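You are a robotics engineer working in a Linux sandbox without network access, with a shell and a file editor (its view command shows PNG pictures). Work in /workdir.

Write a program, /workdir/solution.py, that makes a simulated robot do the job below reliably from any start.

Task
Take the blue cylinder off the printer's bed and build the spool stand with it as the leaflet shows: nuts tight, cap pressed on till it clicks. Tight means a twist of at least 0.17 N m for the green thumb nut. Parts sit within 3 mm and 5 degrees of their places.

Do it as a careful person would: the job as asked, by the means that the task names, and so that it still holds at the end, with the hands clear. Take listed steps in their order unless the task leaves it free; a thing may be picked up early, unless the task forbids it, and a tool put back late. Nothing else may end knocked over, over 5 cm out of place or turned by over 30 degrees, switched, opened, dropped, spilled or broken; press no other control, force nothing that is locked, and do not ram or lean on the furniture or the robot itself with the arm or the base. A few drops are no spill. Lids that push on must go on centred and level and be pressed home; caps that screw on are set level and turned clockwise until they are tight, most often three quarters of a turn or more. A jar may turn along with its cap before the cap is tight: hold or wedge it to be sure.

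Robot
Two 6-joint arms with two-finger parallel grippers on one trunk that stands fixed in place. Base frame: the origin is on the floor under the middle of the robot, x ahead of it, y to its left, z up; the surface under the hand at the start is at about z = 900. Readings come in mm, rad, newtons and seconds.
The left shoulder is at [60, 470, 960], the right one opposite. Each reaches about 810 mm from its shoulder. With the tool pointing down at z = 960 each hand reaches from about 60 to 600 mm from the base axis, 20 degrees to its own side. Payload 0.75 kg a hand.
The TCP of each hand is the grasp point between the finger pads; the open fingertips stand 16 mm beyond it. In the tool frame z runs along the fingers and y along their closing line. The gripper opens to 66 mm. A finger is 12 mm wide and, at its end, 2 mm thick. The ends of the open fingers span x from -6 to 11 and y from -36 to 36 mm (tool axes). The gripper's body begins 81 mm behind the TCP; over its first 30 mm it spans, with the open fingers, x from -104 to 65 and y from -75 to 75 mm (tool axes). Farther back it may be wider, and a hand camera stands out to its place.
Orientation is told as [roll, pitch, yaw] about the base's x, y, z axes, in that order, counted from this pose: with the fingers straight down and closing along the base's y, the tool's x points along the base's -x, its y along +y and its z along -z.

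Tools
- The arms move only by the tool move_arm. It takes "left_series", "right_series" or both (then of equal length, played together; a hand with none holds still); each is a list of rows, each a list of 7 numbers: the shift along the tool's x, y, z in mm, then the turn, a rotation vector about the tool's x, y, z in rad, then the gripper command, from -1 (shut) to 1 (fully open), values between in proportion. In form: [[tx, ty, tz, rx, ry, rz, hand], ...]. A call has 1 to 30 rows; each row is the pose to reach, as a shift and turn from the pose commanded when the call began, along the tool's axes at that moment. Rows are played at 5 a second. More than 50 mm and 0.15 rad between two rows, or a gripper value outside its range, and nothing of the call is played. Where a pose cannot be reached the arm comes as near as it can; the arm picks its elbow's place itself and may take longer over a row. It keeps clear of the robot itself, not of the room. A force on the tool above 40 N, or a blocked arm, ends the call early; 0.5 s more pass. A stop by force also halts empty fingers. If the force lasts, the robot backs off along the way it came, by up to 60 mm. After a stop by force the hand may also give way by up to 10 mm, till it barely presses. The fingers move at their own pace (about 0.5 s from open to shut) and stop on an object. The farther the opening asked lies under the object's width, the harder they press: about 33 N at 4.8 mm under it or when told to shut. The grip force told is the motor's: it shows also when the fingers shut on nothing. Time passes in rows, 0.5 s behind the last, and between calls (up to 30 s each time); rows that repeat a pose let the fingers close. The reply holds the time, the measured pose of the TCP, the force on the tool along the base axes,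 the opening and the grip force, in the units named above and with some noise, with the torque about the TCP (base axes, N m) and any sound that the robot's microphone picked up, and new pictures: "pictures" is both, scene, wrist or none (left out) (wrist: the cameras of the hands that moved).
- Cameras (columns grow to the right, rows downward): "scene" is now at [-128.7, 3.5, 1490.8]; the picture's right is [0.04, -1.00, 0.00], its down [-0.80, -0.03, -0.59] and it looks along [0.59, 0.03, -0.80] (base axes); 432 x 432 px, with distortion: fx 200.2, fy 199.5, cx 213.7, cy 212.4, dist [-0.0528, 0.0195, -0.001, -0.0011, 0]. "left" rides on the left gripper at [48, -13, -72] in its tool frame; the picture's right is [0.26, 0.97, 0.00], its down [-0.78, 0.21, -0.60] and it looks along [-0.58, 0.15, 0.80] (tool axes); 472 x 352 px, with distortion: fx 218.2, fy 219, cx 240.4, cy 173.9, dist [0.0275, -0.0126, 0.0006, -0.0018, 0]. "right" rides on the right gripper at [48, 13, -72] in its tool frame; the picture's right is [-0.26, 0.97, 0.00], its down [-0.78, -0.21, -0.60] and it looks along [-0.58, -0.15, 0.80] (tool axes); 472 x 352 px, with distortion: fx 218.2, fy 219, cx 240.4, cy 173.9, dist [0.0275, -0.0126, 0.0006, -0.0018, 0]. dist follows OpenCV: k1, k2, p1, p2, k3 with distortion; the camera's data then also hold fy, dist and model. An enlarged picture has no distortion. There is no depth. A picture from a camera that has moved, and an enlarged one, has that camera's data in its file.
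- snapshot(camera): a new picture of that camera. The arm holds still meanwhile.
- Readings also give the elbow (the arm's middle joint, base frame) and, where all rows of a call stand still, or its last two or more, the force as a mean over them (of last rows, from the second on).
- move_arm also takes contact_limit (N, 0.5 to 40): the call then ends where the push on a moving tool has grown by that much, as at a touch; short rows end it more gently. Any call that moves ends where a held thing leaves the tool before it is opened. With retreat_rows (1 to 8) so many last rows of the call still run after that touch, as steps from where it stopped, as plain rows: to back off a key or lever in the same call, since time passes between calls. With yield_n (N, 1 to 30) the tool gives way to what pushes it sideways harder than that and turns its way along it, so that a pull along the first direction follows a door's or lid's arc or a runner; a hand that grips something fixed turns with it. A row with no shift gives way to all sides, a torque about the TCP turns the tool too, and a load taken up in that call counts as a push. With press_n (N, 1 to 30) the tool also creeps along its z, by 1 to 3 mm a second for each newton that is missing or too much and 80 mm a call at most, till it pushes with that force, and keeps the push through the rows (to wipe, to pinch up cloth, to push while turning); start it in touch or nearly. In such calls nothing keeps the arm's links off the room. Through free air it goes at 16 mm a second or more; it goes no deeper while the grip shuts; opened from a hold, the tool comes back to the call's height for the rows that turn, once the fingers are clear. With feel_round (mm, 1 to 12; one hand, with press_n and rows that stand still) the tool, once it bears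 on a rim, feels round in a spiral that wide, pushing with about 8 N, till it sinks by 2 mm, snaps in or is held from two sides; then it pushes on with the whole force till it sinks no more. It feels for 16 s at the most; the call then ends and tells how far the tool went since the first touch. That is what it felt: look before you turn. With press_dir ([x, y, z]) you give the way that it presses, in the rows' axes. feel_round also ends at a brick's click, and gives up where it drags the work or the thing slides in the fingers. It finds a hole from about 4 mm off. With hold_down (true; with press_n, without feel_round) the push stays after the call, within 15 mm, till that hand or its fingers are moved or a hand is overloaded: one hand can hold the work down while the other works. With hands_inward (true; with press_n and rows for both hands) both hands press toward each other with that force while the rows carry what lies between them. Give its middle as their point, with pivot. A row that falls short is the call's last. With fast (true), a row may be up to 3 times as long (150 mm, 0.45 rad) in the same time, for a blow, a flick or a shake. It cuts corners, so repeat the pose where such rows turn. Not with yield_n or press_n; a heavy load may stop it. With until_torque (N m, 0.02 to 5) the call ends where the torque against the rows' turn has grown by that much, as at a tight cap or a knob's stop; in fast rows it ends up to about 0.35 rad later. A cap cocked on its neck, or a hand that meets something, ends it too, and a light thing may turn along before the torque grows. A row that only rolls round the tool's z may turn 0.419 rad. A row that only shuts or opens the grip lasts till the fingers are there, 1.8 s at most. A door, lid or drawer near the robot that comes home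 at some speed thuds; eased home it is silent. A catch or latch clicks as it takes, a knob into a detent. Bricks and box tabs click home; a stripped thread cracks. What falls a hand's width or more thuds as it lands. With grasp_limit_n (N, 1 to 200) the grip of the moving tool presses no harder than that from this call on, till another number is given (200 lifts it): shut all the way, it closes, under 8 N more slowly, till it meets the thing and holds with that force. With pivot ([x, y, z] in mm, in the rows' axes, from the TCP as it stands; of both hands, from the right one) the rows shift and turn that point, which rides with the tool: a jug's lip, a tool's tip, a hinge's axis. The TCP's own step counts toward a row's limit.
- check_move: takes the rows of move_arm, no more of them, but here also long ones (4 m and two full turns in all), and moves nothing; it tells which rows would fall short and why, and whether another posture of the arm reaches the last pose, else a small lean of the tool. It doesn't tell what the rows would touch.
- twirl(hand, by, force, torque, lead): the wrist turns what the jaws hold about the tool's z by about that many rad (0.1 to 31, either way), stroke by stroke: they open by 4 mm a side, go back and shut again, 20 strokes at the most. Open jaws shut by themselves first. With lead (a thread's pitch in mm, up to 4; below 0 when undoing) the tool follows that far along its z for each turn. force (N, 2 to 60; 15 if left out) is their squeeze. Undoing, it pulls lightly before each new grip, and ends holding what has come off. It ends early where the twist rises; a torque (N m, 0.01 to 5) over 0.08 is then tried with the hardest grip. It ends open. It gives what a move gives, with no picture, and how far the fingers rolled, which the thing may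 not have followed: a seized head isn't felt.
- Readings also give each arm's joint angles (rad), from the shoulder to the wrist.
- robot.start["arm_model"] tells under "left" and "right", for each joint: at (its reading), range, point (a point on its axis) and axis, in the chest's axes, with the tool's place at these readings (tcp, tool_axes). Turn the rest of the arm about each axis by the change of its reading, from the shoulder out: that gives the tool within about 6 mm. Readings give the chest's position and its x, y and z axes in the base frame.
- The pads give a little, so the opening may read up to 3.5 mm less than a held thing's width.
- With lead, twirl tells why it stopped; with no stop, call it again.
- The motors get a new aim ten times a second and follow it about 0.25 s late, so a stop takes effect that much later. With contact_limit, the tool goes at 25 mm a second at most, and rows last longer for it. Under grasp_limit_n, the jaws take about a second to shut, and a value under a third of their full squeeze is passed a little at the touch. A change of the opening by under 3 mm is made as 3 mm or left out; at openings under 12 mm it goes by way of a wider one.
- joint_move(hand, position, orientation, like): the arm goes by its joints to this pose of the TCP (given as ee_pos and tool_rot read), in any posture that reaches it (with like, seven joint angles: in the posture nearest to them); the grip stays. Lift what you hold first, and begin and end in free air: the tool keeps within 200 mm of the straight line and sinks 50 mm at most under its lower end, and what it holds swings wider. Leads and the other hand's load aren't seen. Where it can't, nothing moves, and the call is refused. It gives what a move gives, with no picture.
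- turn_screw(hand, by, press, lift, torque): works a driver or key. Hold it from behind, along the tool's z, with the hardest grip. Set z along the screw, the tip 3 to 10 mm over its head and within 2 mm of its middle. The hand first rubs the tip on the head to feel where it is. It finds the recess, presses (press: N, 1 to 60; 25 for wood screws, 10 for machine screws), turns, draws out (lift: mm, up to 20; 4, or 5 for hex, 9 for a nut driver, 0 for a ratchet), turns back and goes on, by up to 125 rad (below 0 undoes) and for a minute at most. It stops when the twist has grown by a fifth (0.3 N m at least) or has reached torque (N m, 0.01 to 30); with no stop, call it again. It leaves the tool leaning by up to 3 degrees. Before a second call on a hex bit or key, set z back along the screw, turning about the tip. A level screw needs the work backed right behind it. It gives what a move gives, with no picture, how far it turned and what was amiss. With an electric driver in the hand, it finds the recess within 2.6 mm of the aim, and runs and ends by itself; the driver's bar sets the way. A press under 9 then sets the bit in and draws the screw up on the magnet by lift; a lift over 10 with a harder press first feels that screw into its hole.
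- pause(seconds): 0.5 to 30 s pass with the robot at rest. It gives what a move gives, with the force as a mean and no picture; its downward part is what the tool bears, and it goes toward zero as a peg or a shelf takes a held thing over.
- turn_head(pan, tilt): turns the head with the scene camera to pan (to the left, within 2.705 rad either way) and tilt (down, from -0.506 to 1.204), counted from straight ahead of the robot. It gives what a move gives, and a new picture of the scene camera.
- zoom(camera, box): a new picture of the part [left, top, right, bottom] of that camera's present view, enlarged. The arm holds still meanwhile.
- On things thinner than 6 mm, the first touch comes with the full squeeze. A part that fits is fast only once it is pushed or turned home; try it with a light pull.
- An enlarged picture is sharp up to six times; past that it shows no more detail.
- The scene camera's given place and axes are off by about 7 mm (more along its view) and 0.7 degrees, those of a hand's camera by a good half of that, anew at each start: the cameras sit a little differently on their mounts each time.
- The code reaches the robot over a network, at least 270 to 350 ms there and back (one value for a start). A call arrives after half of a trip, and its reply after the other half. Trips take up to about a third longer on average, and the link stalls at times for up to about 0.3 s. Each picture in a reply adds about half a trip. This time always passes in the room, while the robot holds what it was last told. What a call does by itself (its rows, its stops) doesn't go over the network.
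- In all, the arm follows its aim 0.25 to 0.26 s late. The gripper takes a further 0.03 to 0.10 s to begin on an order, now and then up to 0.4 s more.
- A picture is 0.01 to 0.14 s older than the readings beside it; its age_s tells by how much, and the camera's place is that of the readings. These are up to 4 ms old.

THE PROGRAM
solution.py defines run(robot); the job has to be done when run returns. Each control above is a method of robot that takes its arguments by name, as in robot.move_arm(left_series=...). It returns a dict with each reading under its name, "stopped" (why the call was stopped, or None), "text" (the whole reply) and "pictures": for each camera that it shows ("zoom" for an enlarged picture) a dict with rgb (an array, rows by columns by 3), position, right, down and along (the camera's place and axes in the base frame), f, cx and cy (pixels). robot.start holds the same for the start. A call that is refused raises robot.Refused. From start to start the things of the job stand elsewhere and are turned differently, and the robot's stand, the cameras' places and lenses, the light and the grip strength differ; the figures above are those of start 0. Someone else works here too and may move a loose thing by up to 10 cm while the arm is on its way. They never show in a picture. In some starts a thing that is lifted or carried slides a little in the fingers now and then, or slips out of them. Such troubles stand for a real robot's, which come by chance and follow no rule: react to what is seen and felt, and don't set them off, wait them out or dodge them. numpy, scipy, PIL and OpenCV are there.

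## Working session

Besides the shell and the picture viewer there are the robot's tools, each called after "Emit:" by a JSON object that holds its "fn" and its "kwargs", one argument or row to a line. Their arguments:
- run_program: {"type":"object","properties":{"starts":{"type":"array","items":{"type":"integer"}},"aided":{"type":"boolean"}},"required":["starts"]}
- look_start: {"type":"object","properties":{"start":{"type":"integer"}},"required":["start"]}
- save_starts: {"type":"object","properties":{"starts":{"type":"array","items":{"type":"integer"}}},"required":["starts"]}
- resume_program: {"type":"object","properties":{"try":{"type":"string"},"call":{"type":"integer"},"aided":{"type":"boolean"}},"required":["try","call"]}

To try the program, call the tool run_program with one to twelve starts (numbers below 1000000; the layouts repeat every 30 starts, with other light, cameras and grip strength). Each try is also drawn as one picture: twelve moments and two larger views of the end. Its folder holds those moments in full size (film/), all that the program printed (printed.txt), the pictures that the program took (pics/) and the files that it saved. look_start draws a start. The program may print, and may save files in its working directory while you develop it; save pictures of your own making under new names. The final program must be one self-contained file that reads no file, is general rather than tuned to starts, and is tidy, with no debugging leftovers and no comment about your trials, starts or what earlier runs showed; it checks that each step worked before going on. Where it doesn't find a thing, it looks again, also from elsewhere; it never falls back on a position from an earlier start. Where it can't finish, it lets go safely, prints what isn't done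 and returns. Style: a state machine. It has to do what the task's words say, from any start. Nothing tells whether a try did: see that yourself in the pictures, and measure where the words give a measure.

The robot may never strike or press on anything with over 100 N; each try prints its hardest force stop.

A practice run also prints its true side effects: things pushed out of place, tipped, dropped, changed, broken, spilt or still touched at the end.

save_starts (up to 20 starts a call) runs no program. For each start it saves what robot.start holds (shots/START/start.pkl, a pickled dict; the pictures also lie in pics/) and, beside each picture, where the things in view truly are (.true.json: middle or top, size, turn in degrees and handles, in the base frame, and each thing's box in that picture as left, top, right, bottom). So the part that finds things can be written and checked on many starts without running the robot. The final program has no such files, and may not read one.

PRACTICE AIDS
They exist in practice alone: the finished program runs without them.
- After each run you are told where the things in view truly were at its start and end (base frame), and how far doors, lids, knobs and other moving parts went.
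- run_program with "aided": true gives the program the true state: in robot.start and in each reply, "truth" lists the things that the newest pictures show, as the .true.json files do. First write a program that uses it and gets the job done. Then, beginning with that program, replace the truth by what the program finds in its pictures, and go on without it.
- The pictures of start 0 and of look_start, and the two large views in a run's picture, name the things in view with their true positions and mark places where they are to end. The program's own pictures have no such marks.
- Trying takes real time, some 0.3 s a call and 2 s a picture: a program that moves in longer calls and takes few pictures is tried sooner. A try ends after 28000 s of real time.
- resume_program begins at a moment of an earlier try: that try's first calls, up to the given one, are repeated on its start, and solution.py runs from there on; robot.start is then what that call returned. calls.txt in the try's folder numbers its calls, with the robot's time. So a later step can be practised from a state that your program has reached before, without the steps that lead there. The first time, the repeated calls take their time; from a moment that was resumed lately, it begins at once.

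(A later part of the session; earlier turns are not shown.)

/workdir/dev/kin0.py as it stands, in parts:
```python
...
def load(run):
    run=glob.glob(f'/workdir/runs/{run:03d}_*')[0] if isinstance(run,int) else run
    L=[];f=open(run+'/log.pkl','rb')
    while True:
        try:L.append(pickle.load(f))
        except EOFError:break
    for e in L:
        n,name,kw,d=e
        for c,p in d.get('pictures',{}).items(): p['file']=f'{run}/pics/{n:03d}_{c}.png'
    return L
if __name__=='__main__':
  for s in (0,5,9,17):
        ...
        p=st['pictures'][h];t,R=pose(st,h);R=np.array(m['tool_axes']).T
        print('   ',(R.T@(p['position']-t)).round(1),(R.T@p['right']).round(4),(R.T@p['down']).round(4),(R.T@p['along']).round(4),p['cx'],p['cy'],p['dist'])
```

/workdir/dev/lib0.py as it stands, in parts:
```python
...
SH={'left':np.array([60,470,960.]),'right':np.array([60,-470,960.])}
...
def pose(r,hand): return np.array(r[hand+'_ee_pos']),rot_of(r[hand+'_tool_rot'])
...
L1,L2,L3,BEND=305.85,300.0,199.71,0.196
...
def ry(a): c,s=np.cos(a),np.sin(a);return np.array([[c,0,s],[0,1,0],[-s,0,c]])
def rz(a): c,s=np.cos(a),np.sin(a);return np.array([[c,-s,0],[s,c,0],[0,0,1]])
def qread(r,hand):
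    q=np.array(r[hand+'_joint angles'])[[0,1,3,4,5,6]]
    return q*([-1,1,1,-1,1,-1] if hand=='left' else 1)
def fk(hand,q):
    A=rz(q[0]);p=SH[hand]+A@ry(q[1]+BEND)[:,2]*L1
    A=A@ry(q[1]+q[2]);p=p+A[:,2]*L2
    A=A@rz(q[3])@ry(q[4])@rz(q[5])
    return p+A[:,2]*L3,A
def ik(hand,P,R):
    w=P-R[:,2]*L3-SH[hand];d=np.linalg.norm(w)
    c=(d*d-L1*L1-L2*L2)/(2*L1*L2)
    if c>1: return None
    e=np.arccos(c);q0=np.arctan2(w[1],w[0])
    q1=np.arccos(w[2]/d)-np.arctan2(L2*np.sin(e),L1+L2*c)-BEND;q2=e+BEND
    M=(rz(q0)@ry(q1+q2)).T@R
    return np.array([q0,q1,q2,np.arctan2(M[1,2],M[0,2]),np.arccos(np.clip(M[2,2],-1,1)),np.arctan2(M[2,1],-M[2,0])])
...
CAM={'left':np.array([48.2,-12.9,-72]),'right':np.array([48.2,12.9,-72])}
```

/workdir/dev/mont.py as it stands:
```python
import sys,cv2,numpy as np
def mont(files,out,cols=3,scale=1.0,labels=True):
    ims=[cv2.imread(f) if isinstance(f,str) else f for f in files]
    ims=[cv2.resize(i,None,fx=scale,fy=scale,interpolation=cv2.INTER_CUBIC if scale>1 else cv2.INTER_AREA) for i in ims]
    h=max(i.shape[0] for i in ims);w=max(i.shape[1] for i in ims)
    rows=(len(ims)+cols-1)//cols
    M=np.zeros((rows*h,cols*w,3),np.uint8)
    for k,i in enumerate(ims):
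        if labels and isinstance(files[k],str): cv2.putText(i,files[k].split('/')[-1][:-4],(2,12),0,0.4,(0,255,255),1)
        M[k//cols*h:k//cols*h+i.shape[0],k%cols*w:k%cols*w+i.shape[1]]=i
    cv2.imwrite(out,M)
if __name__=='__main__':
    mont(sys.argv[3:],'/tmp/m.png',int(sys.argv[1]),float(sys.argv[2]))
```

```bash
cd /workdir; df -h . | tail -1; mkdir -p src; python3 - <<'E'
s=open('dev/kin0.py').read()
a=s.index("    for e in L:");b=s.index("    return L")
s=s[:a]+'''    F={c:sorted(glob.glob(f'{run}/pics/*_{c}.png'),key=lambda x:int(x.split('/')[-1].split('_')[0])) for c in('scene','left','right','zoom')}
    for e in L:
        n,name,kw,d=e
        for c,p in d.get('pictures',{}).items(): p['file']=F[c].pop(0) if F[c] else None
'''+s[b:s.index("if __name__")]+'''def pic(p):
    return dict(p,rgb=cv2.imread(p['file'])[...,::-1].copy())
'''
open('dev/kin0.py','w').write(s)
E
cat > dev/vis0.py <<'E'
from kin0 import *
def frame(R=None,p=(0,0,0)):
    T=np.eye(4);T[:3,3]=p
    if R is not None:T[:3,:3]=R
    return T
def nudge(x): return frame(cv2.Rodrigues(np.asarray(x[3:6],float))[0],x[:3])
def inv(T): return frame(T[:3,:3].T,-T[:3,:3].T@T[:3,3])
def twist(T): return np.r_[T[:3,3],Rot.from_matrix(T[:3,:3]).as_rotvec()]
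def apply(T,P): return P@T[:3,:3].T+T[:3,3]
class View:
    def __init__(s,p):
        s.rgb=p['rgb'];s.h,s.w=s.rgb.shape[:2]
        s.f=np.array([p['f'],p.get('fy',p['f'])]);s.c=np.array([p['cx'],p['cy']])+OFF;s.dist=np.array(p.get('dist',np.zeros(5)),float)
        u,_,vt=np.linalg.svd(np.array([p['right'],p['down'],p['along']]).T)
        s.T=frame(u@vt,p['position'])
        im=cv2.GaussianBlur(s.rgb.astype(np.float32),(0,0),0.7);r,g,b=im.transpose(2,0,1)
        s.ch={'grey':(r+g+b)/3,'green':g-(r+b)/2,'red':r-g,'blue':b-r}
    def px(s,C):
        x,y=C[...,0]/C[...,2],C[...,1]/C[...,2]
        k1,k2,p1,p2,_=s.dist;r=np.minimum(x*x+y*y,3);g=1+k1*r+k2*r*r
        return np.stack([x*g+2*p1*x*y+p2*(r+2*x*x),y*g+p1*(r+2*y*y)+2*p2*x*y],-1)*s.f+s.c
    def sample(s,ch,uv):
        return cv2.remap(s.ch[ch],uv[...,0].astype(np.float32),uv[...,1].astype(np.float32),cv2.INTER_LINEAR,borderMode=cv2.BORDER_REPLICATE)
OFF=0.
class Lathe:
    """profile runs counter-clockwise in (r,z): bottom outwards, up, top inwards"""
    def __init__(s,prof,x=0,creases={},sign=-1,skip=()):
        s.p=np.array(prof,float);s.o=np.array([x,0,0.]);s.creases=creases;s.sign=sign;s.skip=skip
    def inside(s,P):
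        r=np.hypot(P[...,0]-s.o[0],P[...,1]);z=P[...,2];c=np.zeros(r.shape,bool)
        for (r0,z0),(r1,z1) in zip(s.p,np.roll(s.p,-1,0)):
            if z0!=z1: c^=((z0>z)!=(z1>z))&(r<r0+(z-z0)*(r1-r0)/(z1-z0))
        return c
    def edges(s,eye):
        e=eye-s.o;out=[];d=np.roll(s.p,-1,0)-s.p;N=np.c_[d[:,1],-d[:,0]]/np.linalg.norm(d,axis=1)[:,None]
        az=np.arctan2(e[1],e[0]);er=np.hypot(e[0],e[1]);Z=np.array([0,0,1.])
        for i,(r,z) in enumerate(s.p):
            n0,n1=N[i-1],N[i]
            if r>0 and i not in s.skip:
                a=np.linspace(0,2*np.pi,24 if r<5 else 48 if r<20 else 90,endpoint=False);U=np.c_[np.cos(a),np.sin(a),0*a];P=U*r+Z*z
                f0,f1=[((e-P)*(U*n[0]+Z*n[1])).sum(1)>0 for n in (n0,n1)]
                n=(n0+n1)/np.linalg.norm(n0+n1);convex=n0[0]*n1[1]-n0[1]*n1[0]>0
                ok=(f0!=f1)&convex
                if i in s.creases: ok|=f0&f1
                out.append((P+s.o,np.cross(Z,U),U*n[0]+Z*n[1],np.where(f0!=f1,s.sign,0),ok))
            if r+d[i,0]>0 or r>0:
              if abs(n1[0])>1e-6 and i+.5 not in s.skip:
                c=(r-(e[2]-z)*n1[1]/n1[0])/er;k=max(1,int(round(np.linalg.norm(d[i])/2.5+.123)));t=(np.arange(k)+.5)/k
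                for sg in(-1,1):
                    a=az+sg*np.arccos(np.clip(c,-1,1));U=np.array([np.cos(a),np.sin(a),0]);D=U*d[i,0]+Z*d[i,1]
                    out.append((U*r+Z*z+t[:,None]*D+s.o,np.tile(D/np.linalg.norm(D),(k,1)),np.tile(U*n1[0]+Z*n1[1],(k,1)),np.full(k,s.sign),np.full(k,abs(c)<1)))
        return out
class Box:
    def __init__(s,lo,hi,sign=-1,ch=0,low=True): s.lo=np.array(lo,float);s.hi=np.array(hi,float);s.sign=sign;s.low=low
    def inside(s,P): return ((P>s.lo)&(P<s.hi)).all(-1)
    def edges(s,eye):
        out=[];I=np.eye(3);B=np.array([s.lo,s.hi])
        for a in range(3):
            b,c=(a+1)%3,(a+2)%3
            for i in(0,1):
                for j in(0,1):
                    k=max(2,int((s.hi-s.lo)[a]/3.7));P=np.zeros((k,3));P[:,a]=s.lo[a]+(s.hi-s.lo)[a]*(np.arange(k)+1)/(k+1);P[:,b]=B[i,b];P[:,c]=B[j,c]
                    n0,n1=I[b]*(2*i-1),I[c]*(2*j-1)
                    ok=((eye-P)@n0>0)!=((eye-P)@n1>0)
                    if not s.low and (n0+n1)[2]<0: ok&=False
                    out.append((P,np.tile(I[a],(k,1)),np.tile((n0+n1)*.707,(k,1)),np.full(k,s.sign),ok))
        return out
class Annulus:
    def __init__(s,r0,r1,z,sign=-1): s.r=(r0,r1);s.z=z;s.sign=sign
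    def inside(s,P): return np.zeros(P.shape[:-1],bool)
    def edges(s,eye):
        a=np.linspace(0,2*np.pi,90,endpoint=False);U=np.c_[np.cos(a),np.sin(a),0*a]
        return [(U*r+[0,0,s.z],np.cross([0,0,1],U),U*g,np.full(90,s.sign),np.ones(90,bool)) for r,g in zip(s.r,(-1,1))]
def all_edges(solids,eye):
    return [np.concatenate(x) for x in zip(*[e for s in solids for e in s.edges(eye)])]
def visible(solids,eye):
    P,Tn,N,S,ok=all_edges(solids,eye);i=np.flatnonzero(ok)
    d=eye-P[i];d/=np.linalg.norm(d,axis=1)[:,None]
    Q=(P[i]+0.3*N[i])[:,None]+d[:,None]*np.r_[np.arange(1,20,1.),np.arange(20,160,2.)][:,None]
    hid=np.zeros(len(i),bool)
    for s in solids: hid|=s.inside(Q).any(1)
    i=i[~hid]
    return P[i],Tn[i],N[i],S[i],i
def search(v,ch,T,solids,reach,thr=2.5,mask=None):
    P,Tn,N,S,idx=visible(solids,inv(T)[:3,3])
    uv=v.px(apply(T,P));t=v.px(apply(T,P+.1*Tn))-uv;t/=np.linalg.norm(t,axis=1)[:,None];n=np.c_[-t[:,1],t[:,0]]
    n*=np.sign(((v.px(apply(T,P+.1*N))-uv)*n).sum(1))[:,None]
    k=(uv>3).all(1)&(uv<[v.w-4,v.h-4]).all(1)&(apply(T,P)[:,2]>10)
    if mask is not None: k[k]=~mask[uv[k,1].astype(int),uv[k,0].astype(int)]
    P,S,idx,uv,n,t=P[k],S[k],idx[k],uv[k],n[k],t[k]
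    if len(P)==0: return P,uv,n,np.zeros(0,bool),idx,uv
    o=np.arange(-reach-1,reach+1.01,.5)
    prof=sum(v.sample(ch,(uv+a*t)[:,None]+n[:,None]*o[:,None]) for a in(-1,0,1))/3
    g=prof[:,2:]-prof[:,:-2];g=np.where(S[:,None]==0,abs(g),g*S[:,None]);o=o[2:-2]
    m=g[:,1:-1];sc=np.where((m>=g[:,:-2])&(m>g[:,2:])&(m>thr),np.sqrt(abs(m))*np.exp(-.5*(o/reach)**2),0)
    j=sc.argmax(1);r=np.arange(len(j));a,b,c=g[r,j],g[r,j+1],g[r,j+2]
    d=o[j]+.25*(a-c)/np.minimum(a-2*b+c,-1e-6)
    return P,uv+n*d[:,None],n,sc[r,j]>0,idx,uv
def fit(v,ch,solids,T0,sig,reaches=(12,8,5,3,2),mask=None,T=None):
    T=T0.copy() if T is None else T;W=np.diag(1/np.array(sig,float)**2)
    for reach in reaches:
        P,m,n,ok,idx,uv=search(v,ch,T,solids,reach,mask=mask);tot=len(P);P,m,n,idx=P[ok],m[ok],n[ok],idx[ok]
        if len(P)<8: return T,0,None,None
        for it in range(5):
            r=((m-v.px(apply(T,P)))*n).sum(1)
            J=np.stack([(r-((m-v.px(apply(T@nudge(e*1e-4),P)))*n).sum(1))/1e-4 for e in np.eye(6)],1)
            w=1/(1+(r/(reach/4))**2)**2
            H=J.T@(J*w[:,None]);T=T@nudge(np.linalg.solve(H+W,J.T@(w*r)+W@twist(inv(T)@T0)))
    return T,(abs(r)<.7).sum()/tot,H,(m,n,idx,r)
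def overlay(v,ch,solids,T,sc=2,mask=None):
    im=cv2.resize(v.rgb[...,::-1],None,fx=sc,fy=sc,interpolation=cv2.INTER_CUBIC)
    P,m,n,ok,idx,uv=search(v,ch,T,solids,2,mask=mask)
    for u,mm,o in zip(uv,m,ok):
        x,y=((u+.5)*sc-.5).round().astype(int);im[y:y+2,x:x+2]=(255,255,0) if o and np.linalg.norm(u-mm)<.7 else (255,0,255)
    return im
def base_shape(g=(90,55,12,32.5,36.5,16,62.5,3,63)):
    a,b,h,r0,r1,zr,xs,rs,zs=g
    return [Box([-a,-b,0],[a,b,h],1,low=False),Annulus(r0,r1,zr)]+[Lathe([(0,h),(rs,h),(rs,zs-1),(rs-1,zs),(0,zs)],x,sign=0,skip=(1,)) for x in(-xs,xs)]
def finger_mask(v,hand,opening,grow=8):
    s=1 if hand=='left' else -1
    M=frame(np.array([[.256*s,.9667,0],[-.7757,.2055*s,-.5967],[-.5768,.1528*s,.8025]]).T,CAM[hand]);m=np.zeros((v.h,v.w),np.uint8)
    for sg in(-1,1):
        P=np.array([[x,sg*(opening/2+y),z] for z,xs,ys in((18,(-7,7),(-1,4)),(-50,(-20,32),(-1,25))) for x in xs for y in ys])
        cv2.fillConvexPoly(m,cv2.convexHull(v.px(apply(inv(M),P)).astype(np.int32)),1)
    return cv2.dilate(m,np.ones((2*grow+1,)*2))>0
def ring_start(v,T):
    """rotate the camera so that the ring falls on the best match"""
    a=np.linspace(0,2*np.pi,120,endpoint=False);U=np.c_[np.cos(a),np.sin(a),0*a];g=v.ch['grey'];R=int(v.f[0]*.16)
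    s=np.stack(np.meshgrid(np.arange(-R,R+1,max(1,R//40)),np.arange(-R,R+1,max(1,R//40))),-1).reshape(-1,1,2);best=(-1e9,)
    for k in(.94,.97,1,1.03,1.06):
        f=lambda r:v.sample('grey',v.px(apply(T,U*r*k+[0,0,16]))[None]+s)
        sc=np.clip(f(34.5)-np.maximum(f(28),f(41)),-20,60).mean(1)
        if sc.max()>best[0]: best=(sc.max(),s[sc.argmax(),0],k)
    c=apply(T,np.array([0,0,16.]));u=v.px(c)+best[1]
    d=np.r_[cv2.undistortPoints(u[None,None],np.array([[v.f[0],0,v.c[0]],[0,v.f[1],v.c[1]],[0,0,1]]),v.dist)[0,0],1]
    Rr=Rot.align_vectors([d],[c])[0].as_matrix()
    return frame(Rr)@frame(p=c*(1/best[2]-1))@T
E
cd dev; python3 - <<'E'
from vis0 import *
from mont import mont
L=load('/workdir/runs/007_start0');ims=[]
B=frame(rz(np.radians(-102)),[388,3,900])
for n,name,kw,d in L[1:]:
    for c,p in d.get('pictures',{}).items():
        if c=='scene' or len(ims)>=6 : continue
        v=View(pic(p));T=ring_start(v,inv(v.T)@B);mask=finger_mask(v,c,66) if c!='zoom' else None
        T,q,H,_=fit(v,'grey',base_shape(),T,[20]*3+[.1]*3,mask=mask)
        print(n,c,round(q,2),twist(inv(v.T)@B@inv(T)).round(3))
        ims.append(overlay(v,'grey',base_shape(),T,mask=mask)[:520] if c!='zoom' else overlay(v,'grey',base_shape(),T)[200:720])
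mont(ims,'/tmp/m.png',2,0.8)
E
```

```text
/dev/vda        252G  1.5G   80G   2% /
4 zoom 0.57 [7.810e-01 8.785e+00 4.840e-01 3.000e-03 8.000e-03 9.000e-03]
6 right 0.6 [11.822 -3.943  2.088 -0.021  0.015 -0.064]
7 right 0.75 [ 3.919e+00 -1.480e+00  4.371e+00  9.000e-03 -3.000e-03 -7.000e-02]
8 right 0.8 [11.786 -1.752  4.232 -0.04  -0.023 -0.055]
9 right 0.76 [ 6.124 -5.147 -0.523 -0.053  0.016 -0.041]
10 right 0.66 [ 7.044e+00 -2.352e+00  4.594e+00 -1.700e-02  2.000e-03 -5.300e-02]
```

View /tmp/m.png

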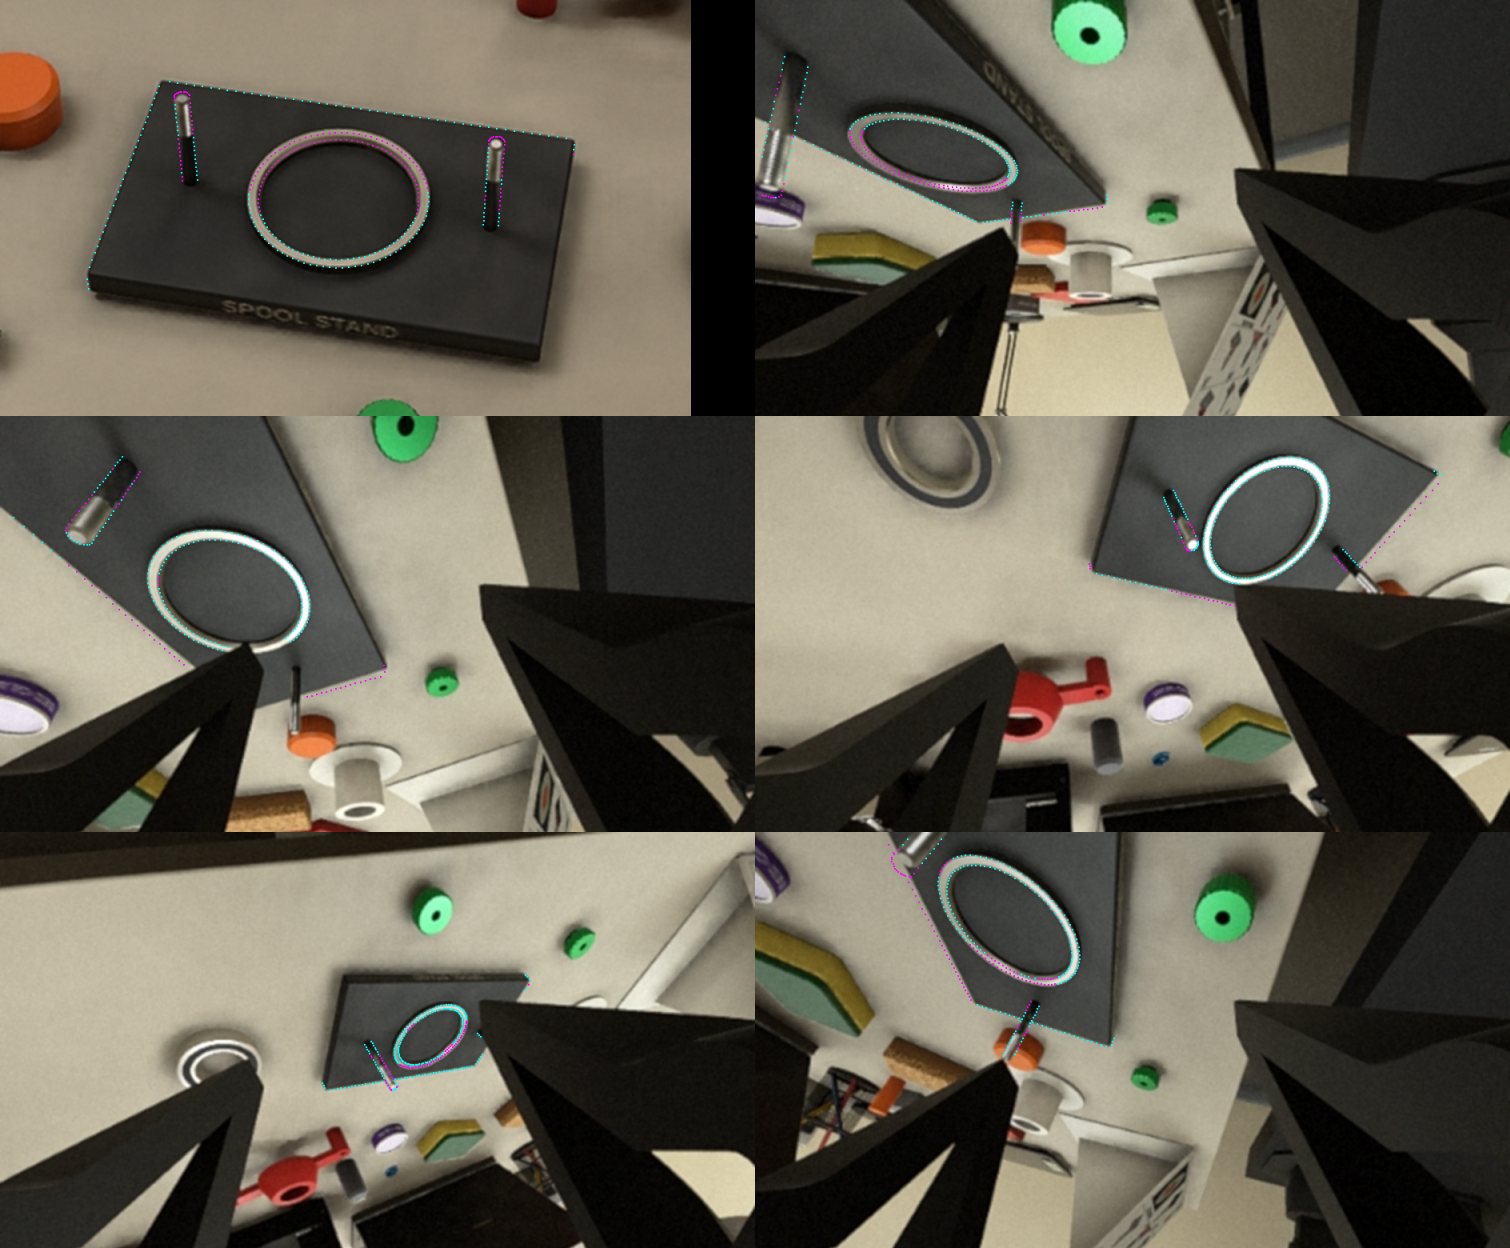

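```bash
cd /workdir/dev; cat >> vis0.py <<'E'
def geom_step(items,mk,g,free,reach,ch,sig=(20,20,20,.1,.1,.1)):
    """items: [view,T,mask,T0]"""
    g=np.array(g,float);HH=np.eye(len(free))*.5;bb=np.zeros(len(free));qs=[]
    for it in items:
        v,T,mask,T0=it[:4];sh=mk(g)
        T,q,H,o=fit(v,ch,sh,T0,sig,(reach,),mask,T);it[1]=T;qs.append(q)
        if o is None: continue
        m,n,idx,_=o;eye=inv(T)[:3,3];P=all_edges(sh,eye)[0];res=lambda T,P:((m-v.px(apply(T,P[idx])))*n).sum(1)
        r=res(T,P)
        J=np.stack([(r-res(T@nudge(e*1e-4),P))/1e-4 for e in np.eye(6)]+[(r-res(T,all_edges(mk(g+np.eye(len(g))[k]*1e-4),eye)[0]))/1e-4 for k in free],1)
        w=1/(1+(r/(reach/3))**2)**2;H=J.T@(J*w[:,None]);b=J.T@(w*r);W=np.diag(1/np.array(sig,float)**2);H[:6,:6]+=W;b[:6]+=W@twist(inv(T)@T0)
        K=H[6:,:6]@np.linalg.inv(H[:6,:6]);HH+=H[6:,6:]-K@H[:6,6:];bb+=b[6:]-K@b[:6]
    g[free]+=np.linalg.solve(HH,bb)
    return g,np.array(qs)
E
cat > gbase.py <<'E'
from vis0 import *
np.set_printoptions(precision=2,suppress=True,linewidth=200)
def mk(g):
    a,b,h,r0,r1,zr,xs,rs,zs,z0,c=g
    return [Box([-a,-b,z0],[a,b,h],1),Annulus(r0,r1,zr)]+[Lathe([(0,h),(rs,h),(rs,zs-c),(rs-c,zs),(0,zs)],x,sign=0,skip=(1,)) for x in(-xs,xs)]
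if __name__=='__main__':
  g=[89.6,54.6,12,32.5,36,16,62.5,2.7,63,1.5,1];items=[]
  for run,B in(('007_start0',frame(rz(np.radians(-102)),[388,3,900])),('007_start21',frame(rz(np.radians(87)),[520,-11,900]))):
    for n,name,kw,d in load('/workdir/runs/'+run)[1:]:
      for c,p in d.get('pictures',{}).items():
        if c=='scene': continue
        v=View(pic(p));T=ring_start(v,inv(v.T)@B);mask=finger_mask(v,c,66) if c!='zoom' else None
        T1,q,H,_=fit(v,'grey',mk(g),T,[20]*3+[.1]*3,mask=mask)
        items.append([v,T1,mask,T,run,c,d,B])
  for reach in (4,4,3,3,2,2,2):
    g,q=geom_step(items,mk,g,[1,2,3,4,5,6,7,9,10],reach,'grey');print(g,q.mean())
  print(q)
  pickle.dump([(it[4],it[5],it[6],it[7],it[0].T)+fit(it[0],'grey',mk(g),it[1],[20]*3+[.1]*3,(3,2),it[2])[:3] for it in items],open('/tmp/basefits.pkl','wb'))
E
time python3 gbase.py
```

```text
[89.6  54.32 12.69 32.54 36.54 16.95 62.35  2.68 63.    1.02  1.48] 0.6410753693508694
[89.6  54.23 12.74 32.67 36.71 17.64 62.17  2.67 63.    1.34  1.65] 0.7250641774675881
[89.6  54.26 12.83 32.77 36.73 18.21 62.05  2.7  63.    1.88  1.46] 0.8086849180987931
[89.6  54.28 12.95 32.81 36.72 18.51 62.    2.71 63.    2.16  1.34] 0.827587831689223
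[89.6  54.32 12.91 32.83 36.71 18.58 61.97  2.74 63.    2.28  1.33] 0.8356010095905051
[89.6  54.34 12.88 32.84 36.71 18.6  61.97  2.76 63.    2.31  1.37] 0.8358356187134764
[89.6  54.36 12.86 32.84 36.71 18.59 61.97  2.77 63.    2.32  1.41] 0.8361904497935899
[0.9  0.41 0.84 0.95 0.81 0.81 0.65 0.89 0.82 0.94 0.81 0.9  0.95 0.95 0.8  0.83 0.95 0.92 0.95 0.91 0.76 0.87 0.97 0.73 0.83 0.92 0.91 0.85 0.91 0.69 0.9  0.9  0.87 0.87 0.88 0.8  0.84 0.88 0.83
 0.91 0.82 0.82 0.8  0.96 0.8  0.64 0.79 0.82 0.95 0.59 0.71 0.78 0.74 0.88 0.67 0.78 0.65 0.81 0.86 0.82 0.88 0.77 0.84 0.8  0.87 0.87 0.75 0.76 0.79 0.79 0.8  0.86 0.8  0.79 0.82 0.86 0.87 0.8
 0.91 0.95 0.92 0.88 0.87 0.89 0.9  0.96 0.93 0.89 0.87 0.89 0.66 0.78 0.86 0.84 0.75 0.79 0.85 0.94 0.83 0.91 0.82 0.85 0.89 0.82 0.8  0.84]
real	0m40.517s
user	0m42.677s
sys	0m1.179s
```

```bash
cd /workdir/dev; cat > kcal.py <<'E'
from vis0 import *
from scipy.optimize import least_squares
np.set_printoptions(precision=1,suppress=True,linewidth=200)
D=pickle.load(open('/tmp/basefits.pkl','rb'))
def mount(h):
    s=1 if h=='left' else -1
    u,_,vt=np.linalg.svd(np.array([[.256*s,.9667,0],[-.7757,.2055*s,-.5967],[-.5768,.1528*s,.8025]]).T)
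    return frame(u@vt,CAM[h])
sc=np.r_[1,1,1,1e3,1e3,1e3]
if __name__=='__main__':
 for run in('007_start0','007_start21'):
  for h in('right','left'):
    E=[];k=0;G=[]
    for r,c,d,B,Tc,T,q,H in D:
        if r!=run or c!=h or q<.7: continue
        p,R=pose(d,h);F=frame(R,p);e=twist(inv(F)@B@inv(T)@inv(mount(h)))*sc;E.append(e)
        G.append(twist(inv(F)@Tc@inv(mount(h)))*sc)
        if k<10 and run=='007_start0' and h=='right':print(e,np.array2string(qread(d,h),precision=2));k+=1
    print(run,h,np.mean(E,0),np.std(E,0),'given',np.mean(G,0),np.std(G,0))
E
python3 kcal.py
```

```text
[ -3.7   4.7   3.   54.8   9.  -24.9] [ 0.99  0.39  1.22  0.21  1.27 -0.34]
[ -4.4   7.4  -0.   51.6 -33.1 -17.6] [0.87 0.17 1.43 0.   1.22 0.5 ]
[ -4.1   9.4  -0.7  26.1 -39.4 -32.9] [ 1.12 -0.24  1.96 -0.08  0.88  0.91]
[ -7.3   6.1   0.7  29.5  14.2 -42.7] [ 1.07  0.08  1.73 -0.    0.76 -0.7 ]
[ -6.3   5.6   1.3  53.8   9.4 -28.2] [ 0.97  0.3   1.41 -0.01  1.1  -0.42]
[ -2.8  10.7   2.   15.   28.5 -44.3] [ 0.79 -0.08  2.03  0.58  0.64 -1.  ]
[ -4.1   5.4  -4.1  46.5 -19.2 -26.6] [ 0.85 -0.19  1.87  0.    1.06  0.26]
[ -9.4   1.6  -1.   42.8   3.5 -37.2] [ 1.26 -0.24  2.02 -0.44  0.81 -0.5 ]
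[ -5.8   5.3   1.6  35.9  27.  -22.6] [ 0.83  0.29  1.27 -0.    1.1  -0.93]
[ -3.5   3.9   4.   35.3  41.9 -17.6] [ 0.93  0.35  1.29  0.27  1.29 -1.01]
007_start0 right [ -5.4   6.7   0.3  39.2  -1.2 -24.9] [ 2.   2.8  1.9 13.3 27.9 17.7] given [ 0.2  0.1  0.   1.3  0.2 -2.6] [0.2 0.2 0.2 0.8 1.3 0.8]
007_start0 left [ 8.1  3.  -0.8 27.9 31.6 69.5] [ 4.8  4.2  1.5 26.6 22.6 17.3] given [-0.3 -0.8 -1.1 -1.2 -2.  -0.9] [0.6 0.4 0.2 1.4 1.2 0.7]
007_start21 right [ -5.4  -0.4   2.6  -3.1  -2.6 -29.2] [1.2 1.1 0.9 7.7 3.1 2.8] given [ 0.4  0.  -0.  -1.1  0.6 -0. ] [0.2 0.3 0.1 0.8 0.8 0.6]
007_start21 left [-2.8  2.   1.7 -8.   2.9 18.6] [0.7 1.1 1.1 5.8 9.4 6. ] given [-0.8  0.5 -0.3  0.6  0.6 -1.3] [0.3 0.6 0.3 0.8 0.6 0.5]
```

```bash
cd /workdir/dev; cat > kcal2.py <<'E'
from kcal import *
def chain(h,q):
    T=frame(p=SH[h]);F=[T]
    for M in (frame(rz(q[0])),frame(ry(q[1])),frame(p=ry(BEND)[:,2]*L1)@frame(ry(q[2])),frame(p=[0,0,L2])@frame(rz(q[3])),frame(ry(q[4])),frame(rz(q[5]),[0,0,L3])):
        T=T@M;F.append(T)
    return F
def Ad(T):
    R,p=T[:3,:3],T[:3,3];A=np.zeros((6,6));A[:3,:3]=A[3:,3:]=R;A[:3,3:]=np.cross(p,R.T).T;return A
AX=[5,4,4,5,4,5]
def run_model(run,h,use,verbose=False):
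    X=[];Y=[];Ws=[];prev=None
    for r,c,d,B,Tc,T,qual,H in D:
        if r!=run or c!=h: continue
        p,R=pose(d,h);q=ik(h,p,R);sg=np.sign(q-prev)*(abs(q-prev)>.02) if prev is not None else 0*q;prev=q
        if qual<.7: continue
        F=chain(h,q);iF=inv(F[-1]);e=twist(iF@B@inv(T)@inv(mount(h)))
        A=[Ad(iF@f) for f in F];Jq=np.stack([A[j+1][:,AX[j]] for j in range(6)],1)
        com=F[-1][:3,3]-F[-1][:3,2]*110;tq=np.array([np.cross(com-F[j+1][:3,3],[0,0,-1e-3])@F[j+1][:3,AX[j]-3] for j in range(6)])
        AB=Ad(iF@B)
        cols={'q':Jq*.05,'mount':Ad(mount(h))*[4,4,4,.007,.007,.007],'B':AB*[.5,.5,.3,.001,.001,.005],'base':A[0]*[10,10,10,0,0,0],'baser':A[0][:,3:]*.02,'grav':Jq*tq*.1,'back':Jq*sg*.01,
              'links':np.hstack([a[:,:3]*3 for a in A[1:]]),'linkr':np.hstack([a[:,3:]*.02 for a in A[1:]]),'gain':Jq*q*.02,'sin':np.hstack([Jq*np.sin(q),Jq*np.cos(q)])*.02,'w':A[5][:,:5]*[10,10,10,.05,.05],'wr':A[5][:,3:]*.05,'w4':A[4]*[10,10,10,.05,.05,.05]}
        C=AB@np.linalg.inv(H/1.+np.eye(6)*1e-3)@AB.T+np.diag(np.array([.3]*3+[.002]*3)**2)
        X.append(np.hstack([cols[u] for u in use]));Y.append(e);Ws.append(np.linalg.inv(np.linalg.cholesky(C)))
    X,Y,Ws=map(np.array,(X,Y,Ws));A=(Ws@X).reshape(-1,X.shape[2]);b=(Ws@Y[...,None]).ravel()
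    x=np.linalg.solve(A.T@A+np.eye(A.shape[1]),A.T@b);res=(Y-X@x)*sc
    nll=((A@x-b)**2).sum()+x@x+np.linalg.slogdet(A.T@A+np.eye(A.shape[1]))[1]
    if verbose:
        i=0
        for u in use: k=cols[u].shape[1];print('    ',u,np.array2string(x[i:i+k],precision=2));i+=k
    return nll,res.std(0)
if __name__=='__main__':
  for extra in([],['base'],['baser'],['grav'],['back'],['links'],['linkr'],['gain'],['sin'],['w'],['wr'],['w4'],['w','grav'],['w','back'],['w','sin'],['w','links','linkr','base'],['w','grav','back','sin']):
    o=[run_model(r,h,['q','mount','B']+extra) for r in('007_start0','007_start21') for h in('right','left')]
    print(extra,[round(x[0]) for x in o],np.mean([x[1] for x in o],0))
E
python3 kcal2.py
```

```text
[] [235, 206, 180, 190] [0.4 0.5 0.8 2.7 3.2 2.3]
['base'] [232, 201, 184, 195] [0.4 0.5 0.9 2.7 3.2 2.2]
['baser'] [240, 199, 157, 193] [0.4 0.5 0.8 2.7 2.9 2.2]
['grav'] [243, 207, 187, 199] [0.4 0.5 0.8 2.7 3.2 2.2]
['back'] [264, 239, 219, 227] [0.4 0.5 0.8 2.7 3.2 2.3]
['links'] [244, 206, 197, 201] [0.4 0.5 0.8 2.7 3.1 2.2]
['linkr'] [265, 193, 207, 215] [0.4 0.5 0.8 2.7 2.9 2.2]
['gain'] [246, 218, 203, 213] [0.4 0.5 0.8 2.6 3.1 2.2]
['sin'] [258, 227, 211, 222] [0.4 0.5 0.8 2.6 3.1 2.2]
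['w'] [255, 201, 196, 203] [0.4 0.5 0.8 2.7 2.8 2.5]
['wr'] [243, 197, 188, 198] [0.4 0.5 0.8 2.7 3.  2.5]
['w4'] [255, 182, 203, 209] [0.4 0.5 0.8 2.8 2.9 2.2]
['w', 'grav'] [262, 207, 205, 211] [0.4 0.5 0.8 2.6 2.8 2.4]
['w', 'back'] [283, 236, 235, 239] [0.4 0.5 0.8 2.7 2.8 2.5]
['w', 'sin'] [278, 224, 228, 236] [0.4 0.5 0.8 2.6 2.8 2.3]
['w', 'links', 'linkr', 'base'] [284, 202, 237, 236] [0.3 0.4 0.8 2.6 2.8 2.1]
['w', 'grav', 'back', 'sin'] [314, 264, 266, 275] [0.4 0.5 0.7 2.6 2.7 2.3]
```

```bash
cd /workdir/dev; python3 - <<'E'
from kcal2 import *
for r in('007_start0','007_start21'):
  for h in('right','left'):
    print(r,h,run_model(r,h,['q','mount','B'],True))
    print(r,h,run_model(r,h,['q','mount','B','grav','back'],True))
E
```

```text
     q [ 0.5   0.14 -0.11 -1.27 -0.07  0.37]
     mount [ 1.39  0.49 -0.23 -0.96 -0.19 -0.23]
     B [-2.22  0.58 -0.43 -0.32  0.48 -1.83]
007_start0 right (np.float64(234.60622869412893), array([0.5, 0.5, 1.2, 2.6, 3.6, 3.2]))
     q [ 0.5   0.13 -0.13 -1.27 -0.08  0.37]
     mount [ 1.4   0.37 -0.08 -0.95 -0.23 -0.26]
     B [-1.47  0.27 -0.18 -0.58  0.29 -1.79]
     grav [ 0.   -0.   -0.02  0.46  0.62  0.  ]
     back [-0.    0.07  0.04  0.   -0.05 -0.  ]
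007_start0 right (np.float64(273.1495522671856), array([0.5, 0.5, 1.1, 2.3, 3.5, 3. ]))
     q [ 0.51 -0.05 -0.09 -0.9   0.85  1.9 ]
     mount [-0.36 -1.11 -0.46  0.36 -0.34  0.12]
     B [ 0.94  1.82 -0.35 -1.39 -1.95 -3.12]
007_start0 left (np.float64(205.83321988961322), array([0.5, 0.6, 0.6, 2.4, 3.8, 1.5]))
     q [ 0.52 -0.06 -0.31 -0.91  0.83  1.93]
     mount [-0.37 -1.24 -0.27  0.45 -0.35  0.12]
     B [-0.06  0.68 -0.02 -1.77 -1.66 -2.85]
     grav [ 0.    0.02  0.26 -0.1   0.56  0.  ]
     back [ 0.03  0.02  0.05 -0.02  0.03  0.04]
007_start0 left (np.float64(243.2044711702388), array([0.5, 0.6, 0.5, 2.6, 3.7, 1.4]))
     q [ 0.15  0.   -0.1  -0.22 -0.07 -0.4 ]
     mount [-0.25  0.34  1.48  0.62  0.58  0.39]
     B [-1.47  1.36 -0.33  2.09 -2.74 -0.19]
007_start21 right (np.float64(179.57431501346053), array([0.4, 0.6, 0.7, 3.3, 2.5, 2.3]))
     q [ 0.14 -0.16  0.17 -0.2  -0.07 -0.41]
     mount [-0.24  0.28  1.53  0.61  0.54  0.35]
     B [-0.58  0.58 -0.28  2.05 -2.51 -0.24]
     grav [ 0.    0.1  -0.3   0.54 -0.13  0.  ]
     back [-0.   -0.05 -0.04  0.04 -0.04  0.06]
007_start21 right (np.float64(221.27406739720143), array([0.4, 0.6, 0.6, 3.2, 2.4, 2.3]))
     q [-0.2  -0.01  0.02  0.59 -0.   -0.11]
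     mount [ 0.57  0.38  0.7   0.36 -0.42 -0.39]
     B [-1.32 -1.37  0.11  1.2   0.43  0.14]
007_start21 left (np.float64(190.335467504787), array([0.3, 0.4, 0.9, 2.6, 2.8, 2.1]))
     q [-0.19 -0.05 -0.23  0.59 -0.   -0.09]
     mount [ 0.56  0.28  0.85  0.43 -0.47 -0.42]
     B [-0.93 -0.94  0.16  1.2   0.36  0.23]
     grav [ 0.    0.02  0.36  0.07  0.16 -0.  ]
     back [-0.01  0.03  0.02 -0.03 -0.02 -0.08]
007_start21 left (np.float64(235.52170465655524), array([0.3, 0.4, 0.8, 2.7, 2.8, 2. ]))
```

```bash
cd /workdir/dev; cat > gparts.py <<'E'
from kcal import *
from mont import mont
import json
np.set_printoptions(precision=2)
CAL={'right':(np.array([.5,.14,-.11,-1.27,-.07,.37])*.05,np.array([1.39,.49,-.23,-.96,-.19,-.23])*[4,4,4,.007,.007,.007]),
'left':(np.array([.51,-.05,-.09,-.9,.85,1.9])*.05,np.array([-.36,-1.11,-.46,.36,-.34,.12])*[4,4,4,.007,.007,.007])}
def true_cam(d,h):
    p,R=fk(h,ik(h,*pose(d,h))+CAL[h][0]);return frame(R,p)@mount(h)@nudge(CAL[h][1])
V=[]
for n,name,kw,d in load(8)[1:]:
    for c,p in d.get('pictures',{}).items():
        if c!='zoom':h,last=c,d
        v=View(pic(p));v.T=true_cam(last,h);v.mask=finger_mask(v,h,66);V.append(v)
def scene(f):
    p=json.load(open(f+'.json'));p['file']=f+'.png';v=View(pic(p));v.T=v.T@nudge([.8,8.8,.5,.003,.008,.009]);v.mask=None;return v
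S=[scene(f'/workdir/runs/005_start0/pics/0{i}_zoom') for i in range(14,20)]
def cyl(g): return [Lathe([(0,0),(g[0]-.5,0),(g[0],.5),(g[0],g[1]),(g[2],g[3]),(g[6],g[4]),(g[5],136),(0,136)])]
def clamp(g):
    R,z0,z1,rt,rb,zb,rp,zp,w,za,c,zt,xs=g
    return [Lathe([(R-2,z0),(R,z0),(R,z1),(rt,50),(rb,50),(rb,zb)]),Box([28,-w,za],[54,w,zt]),Box([-54,-w,za],[-28,w,zt])]+[Lathe([(0,0),(rp,0),(rp,zp-c),(rp-c,zp),(0,zp)],x) for x in(-xs,xs)]
def nut(g): return [Lathe([(0,0),(g[0],0),(g[0],g[1]),(g[2]-.8,g[1]),(g[2],g[1]+.8),(g[2],15-g[3]),(g[2]-g[3],15),(g[4],15),(g[4],1),(0,1)])]
def cap(g): return [Lathe([(0,0),(g[0],0),(g[0],g[3]-g[1]),(g[0]-g[2],g[3]),(0,g[3])])]
def platter(g): return [Lathe([(g[3],0),(g[0],0),(g[0],g[1]),(g[2],g[1]),(g[2],51.3),(g[2]-.7,52),(g[3],52)],sign=0,creases=(2,6),skip=(1,))]
def bearing(g): return [Lathe([(g[3],0),(g[0],0),(g[0],12),(g[3],12)],sign=0,creases=(2,3),skip=(0,1)),Annulus(g[1],g[2],12,1)]
jobs=[('blue',cyl,[31,12,15,50,130,11,15],[1,2,3,4,5,6],frame(p=[761,-267,993]),[V[8],V[9],S[5]]),
('red',clamp,[31,22,28,23,16,44,9.5,33,7,26,.7,33,62],[1,2,3,4,5,6,7,8,9,11],frame(rz(np.radians(101)),[531,-149,900]),V[2:6]+[S[1]]),
('green',nut,[8.5,4,12.4,1,3.1],[0,1,2,3,4],frame(p=[329,146,900]),V[10:14]+[S[4]]),
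('red',cap,[21,2.5,2.5,21],[0,1,2,3],frame(p=[452,143,900]),V[14:16]+[S[4]]),
('grey',platter,[49.5,4,24,16],[0,1,2,3],frame(p=[464,233,900]),V[16:20]+[S[2]]),
('grey',bearing,[27.3,19.5,24,16],[1,2,3],frame(p=[367,-168,900]),[S[3],S[3]])]
ims=[]
for ch,mk,g,free,B,vs in jobs:
    items=[]
    for v in vs:
        T0=inv(v.T)@B;items.append([v,fit(v,ch,mk(g),T0,[.5]*3+[.002]*3,(16,10,6),v.mask)[0],v.mask,T0])
    for reach in(8,6,6,4,4,3,3,2,2): g,q=geom_step(items,mk,g,free,reach,ch,[.4]*3+[.0015]*3)
    print(mk.__name__,g,q,[twist(inv(it[3])@it[1])[:3].round(1) for it in items])
    v,T=items[1][:2];ims.append(overlay(v,ch,mk(g),T,mask=v.mask)[:704])
mont(ims,'/tmp/m.png',3,0.6)
E
python3 gparts.py
```

```text
cyl [ 31.    10.5   15.16  47.04 130.05   9.92  14.74] [0.82 0.78 0.13] [array([0.4, 0.2, 0.3]), array([0.4, 0.5, 0.7]), array([ 0. , -0.1,  0.1])]
clamp [31.   22.93 33.64 23.25 15.91 49.53  9.19 32.25  9.07 31.58  0.7  31.46 62.  ] [0.8  0.78 0.68 0.48 0.6 ] [array([ 0.4, -0. ,  0.1]), array([0.6, 0.1, 0.4]), array([ 0.3,  0.3, -0. ]), array([0.4, 0.3, 0.3]), array([-1. ,  0.1,  0.6])]
nut [ 7.79  4.68 12.33  1.93  3.33] [0.76 0.63 0.1  0.17 0.47] [array([-0.3, -0.1, -0.3]), array([-0.2, -0.1, -0.2]), array([-0., -0., -0.]), array([-0.2, -0.9,  0.2]), array([-0.6,  0.2, -0.5])]
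cap [21.25  3.37  3.2  21.2 ] [1.   0.93 0.7 ] [array([ 0.3,  0.5, -0.5]), array([-0.1,  1.2,  0.1]), array([ 0.1, -0.1, -0. ])]
platter [51.11  3.33 25.55 16.44] [0.86 0.58 0.16 0.71 0.42] [array([0.3, 1.1, 0.1]), array([0.7, 1.4, 0.1]), array([-0.4,  0.1, -0.1]), array([-2.3,  1.5, -1.5]), array([-0.2,  0.5,  0. ])]
bearing [27.3  19.51 24.35 16.87] [0.96 0.96] [array([-1.7, -1. , -1.1]), array([-1.7, -1. , -1.1])]
```

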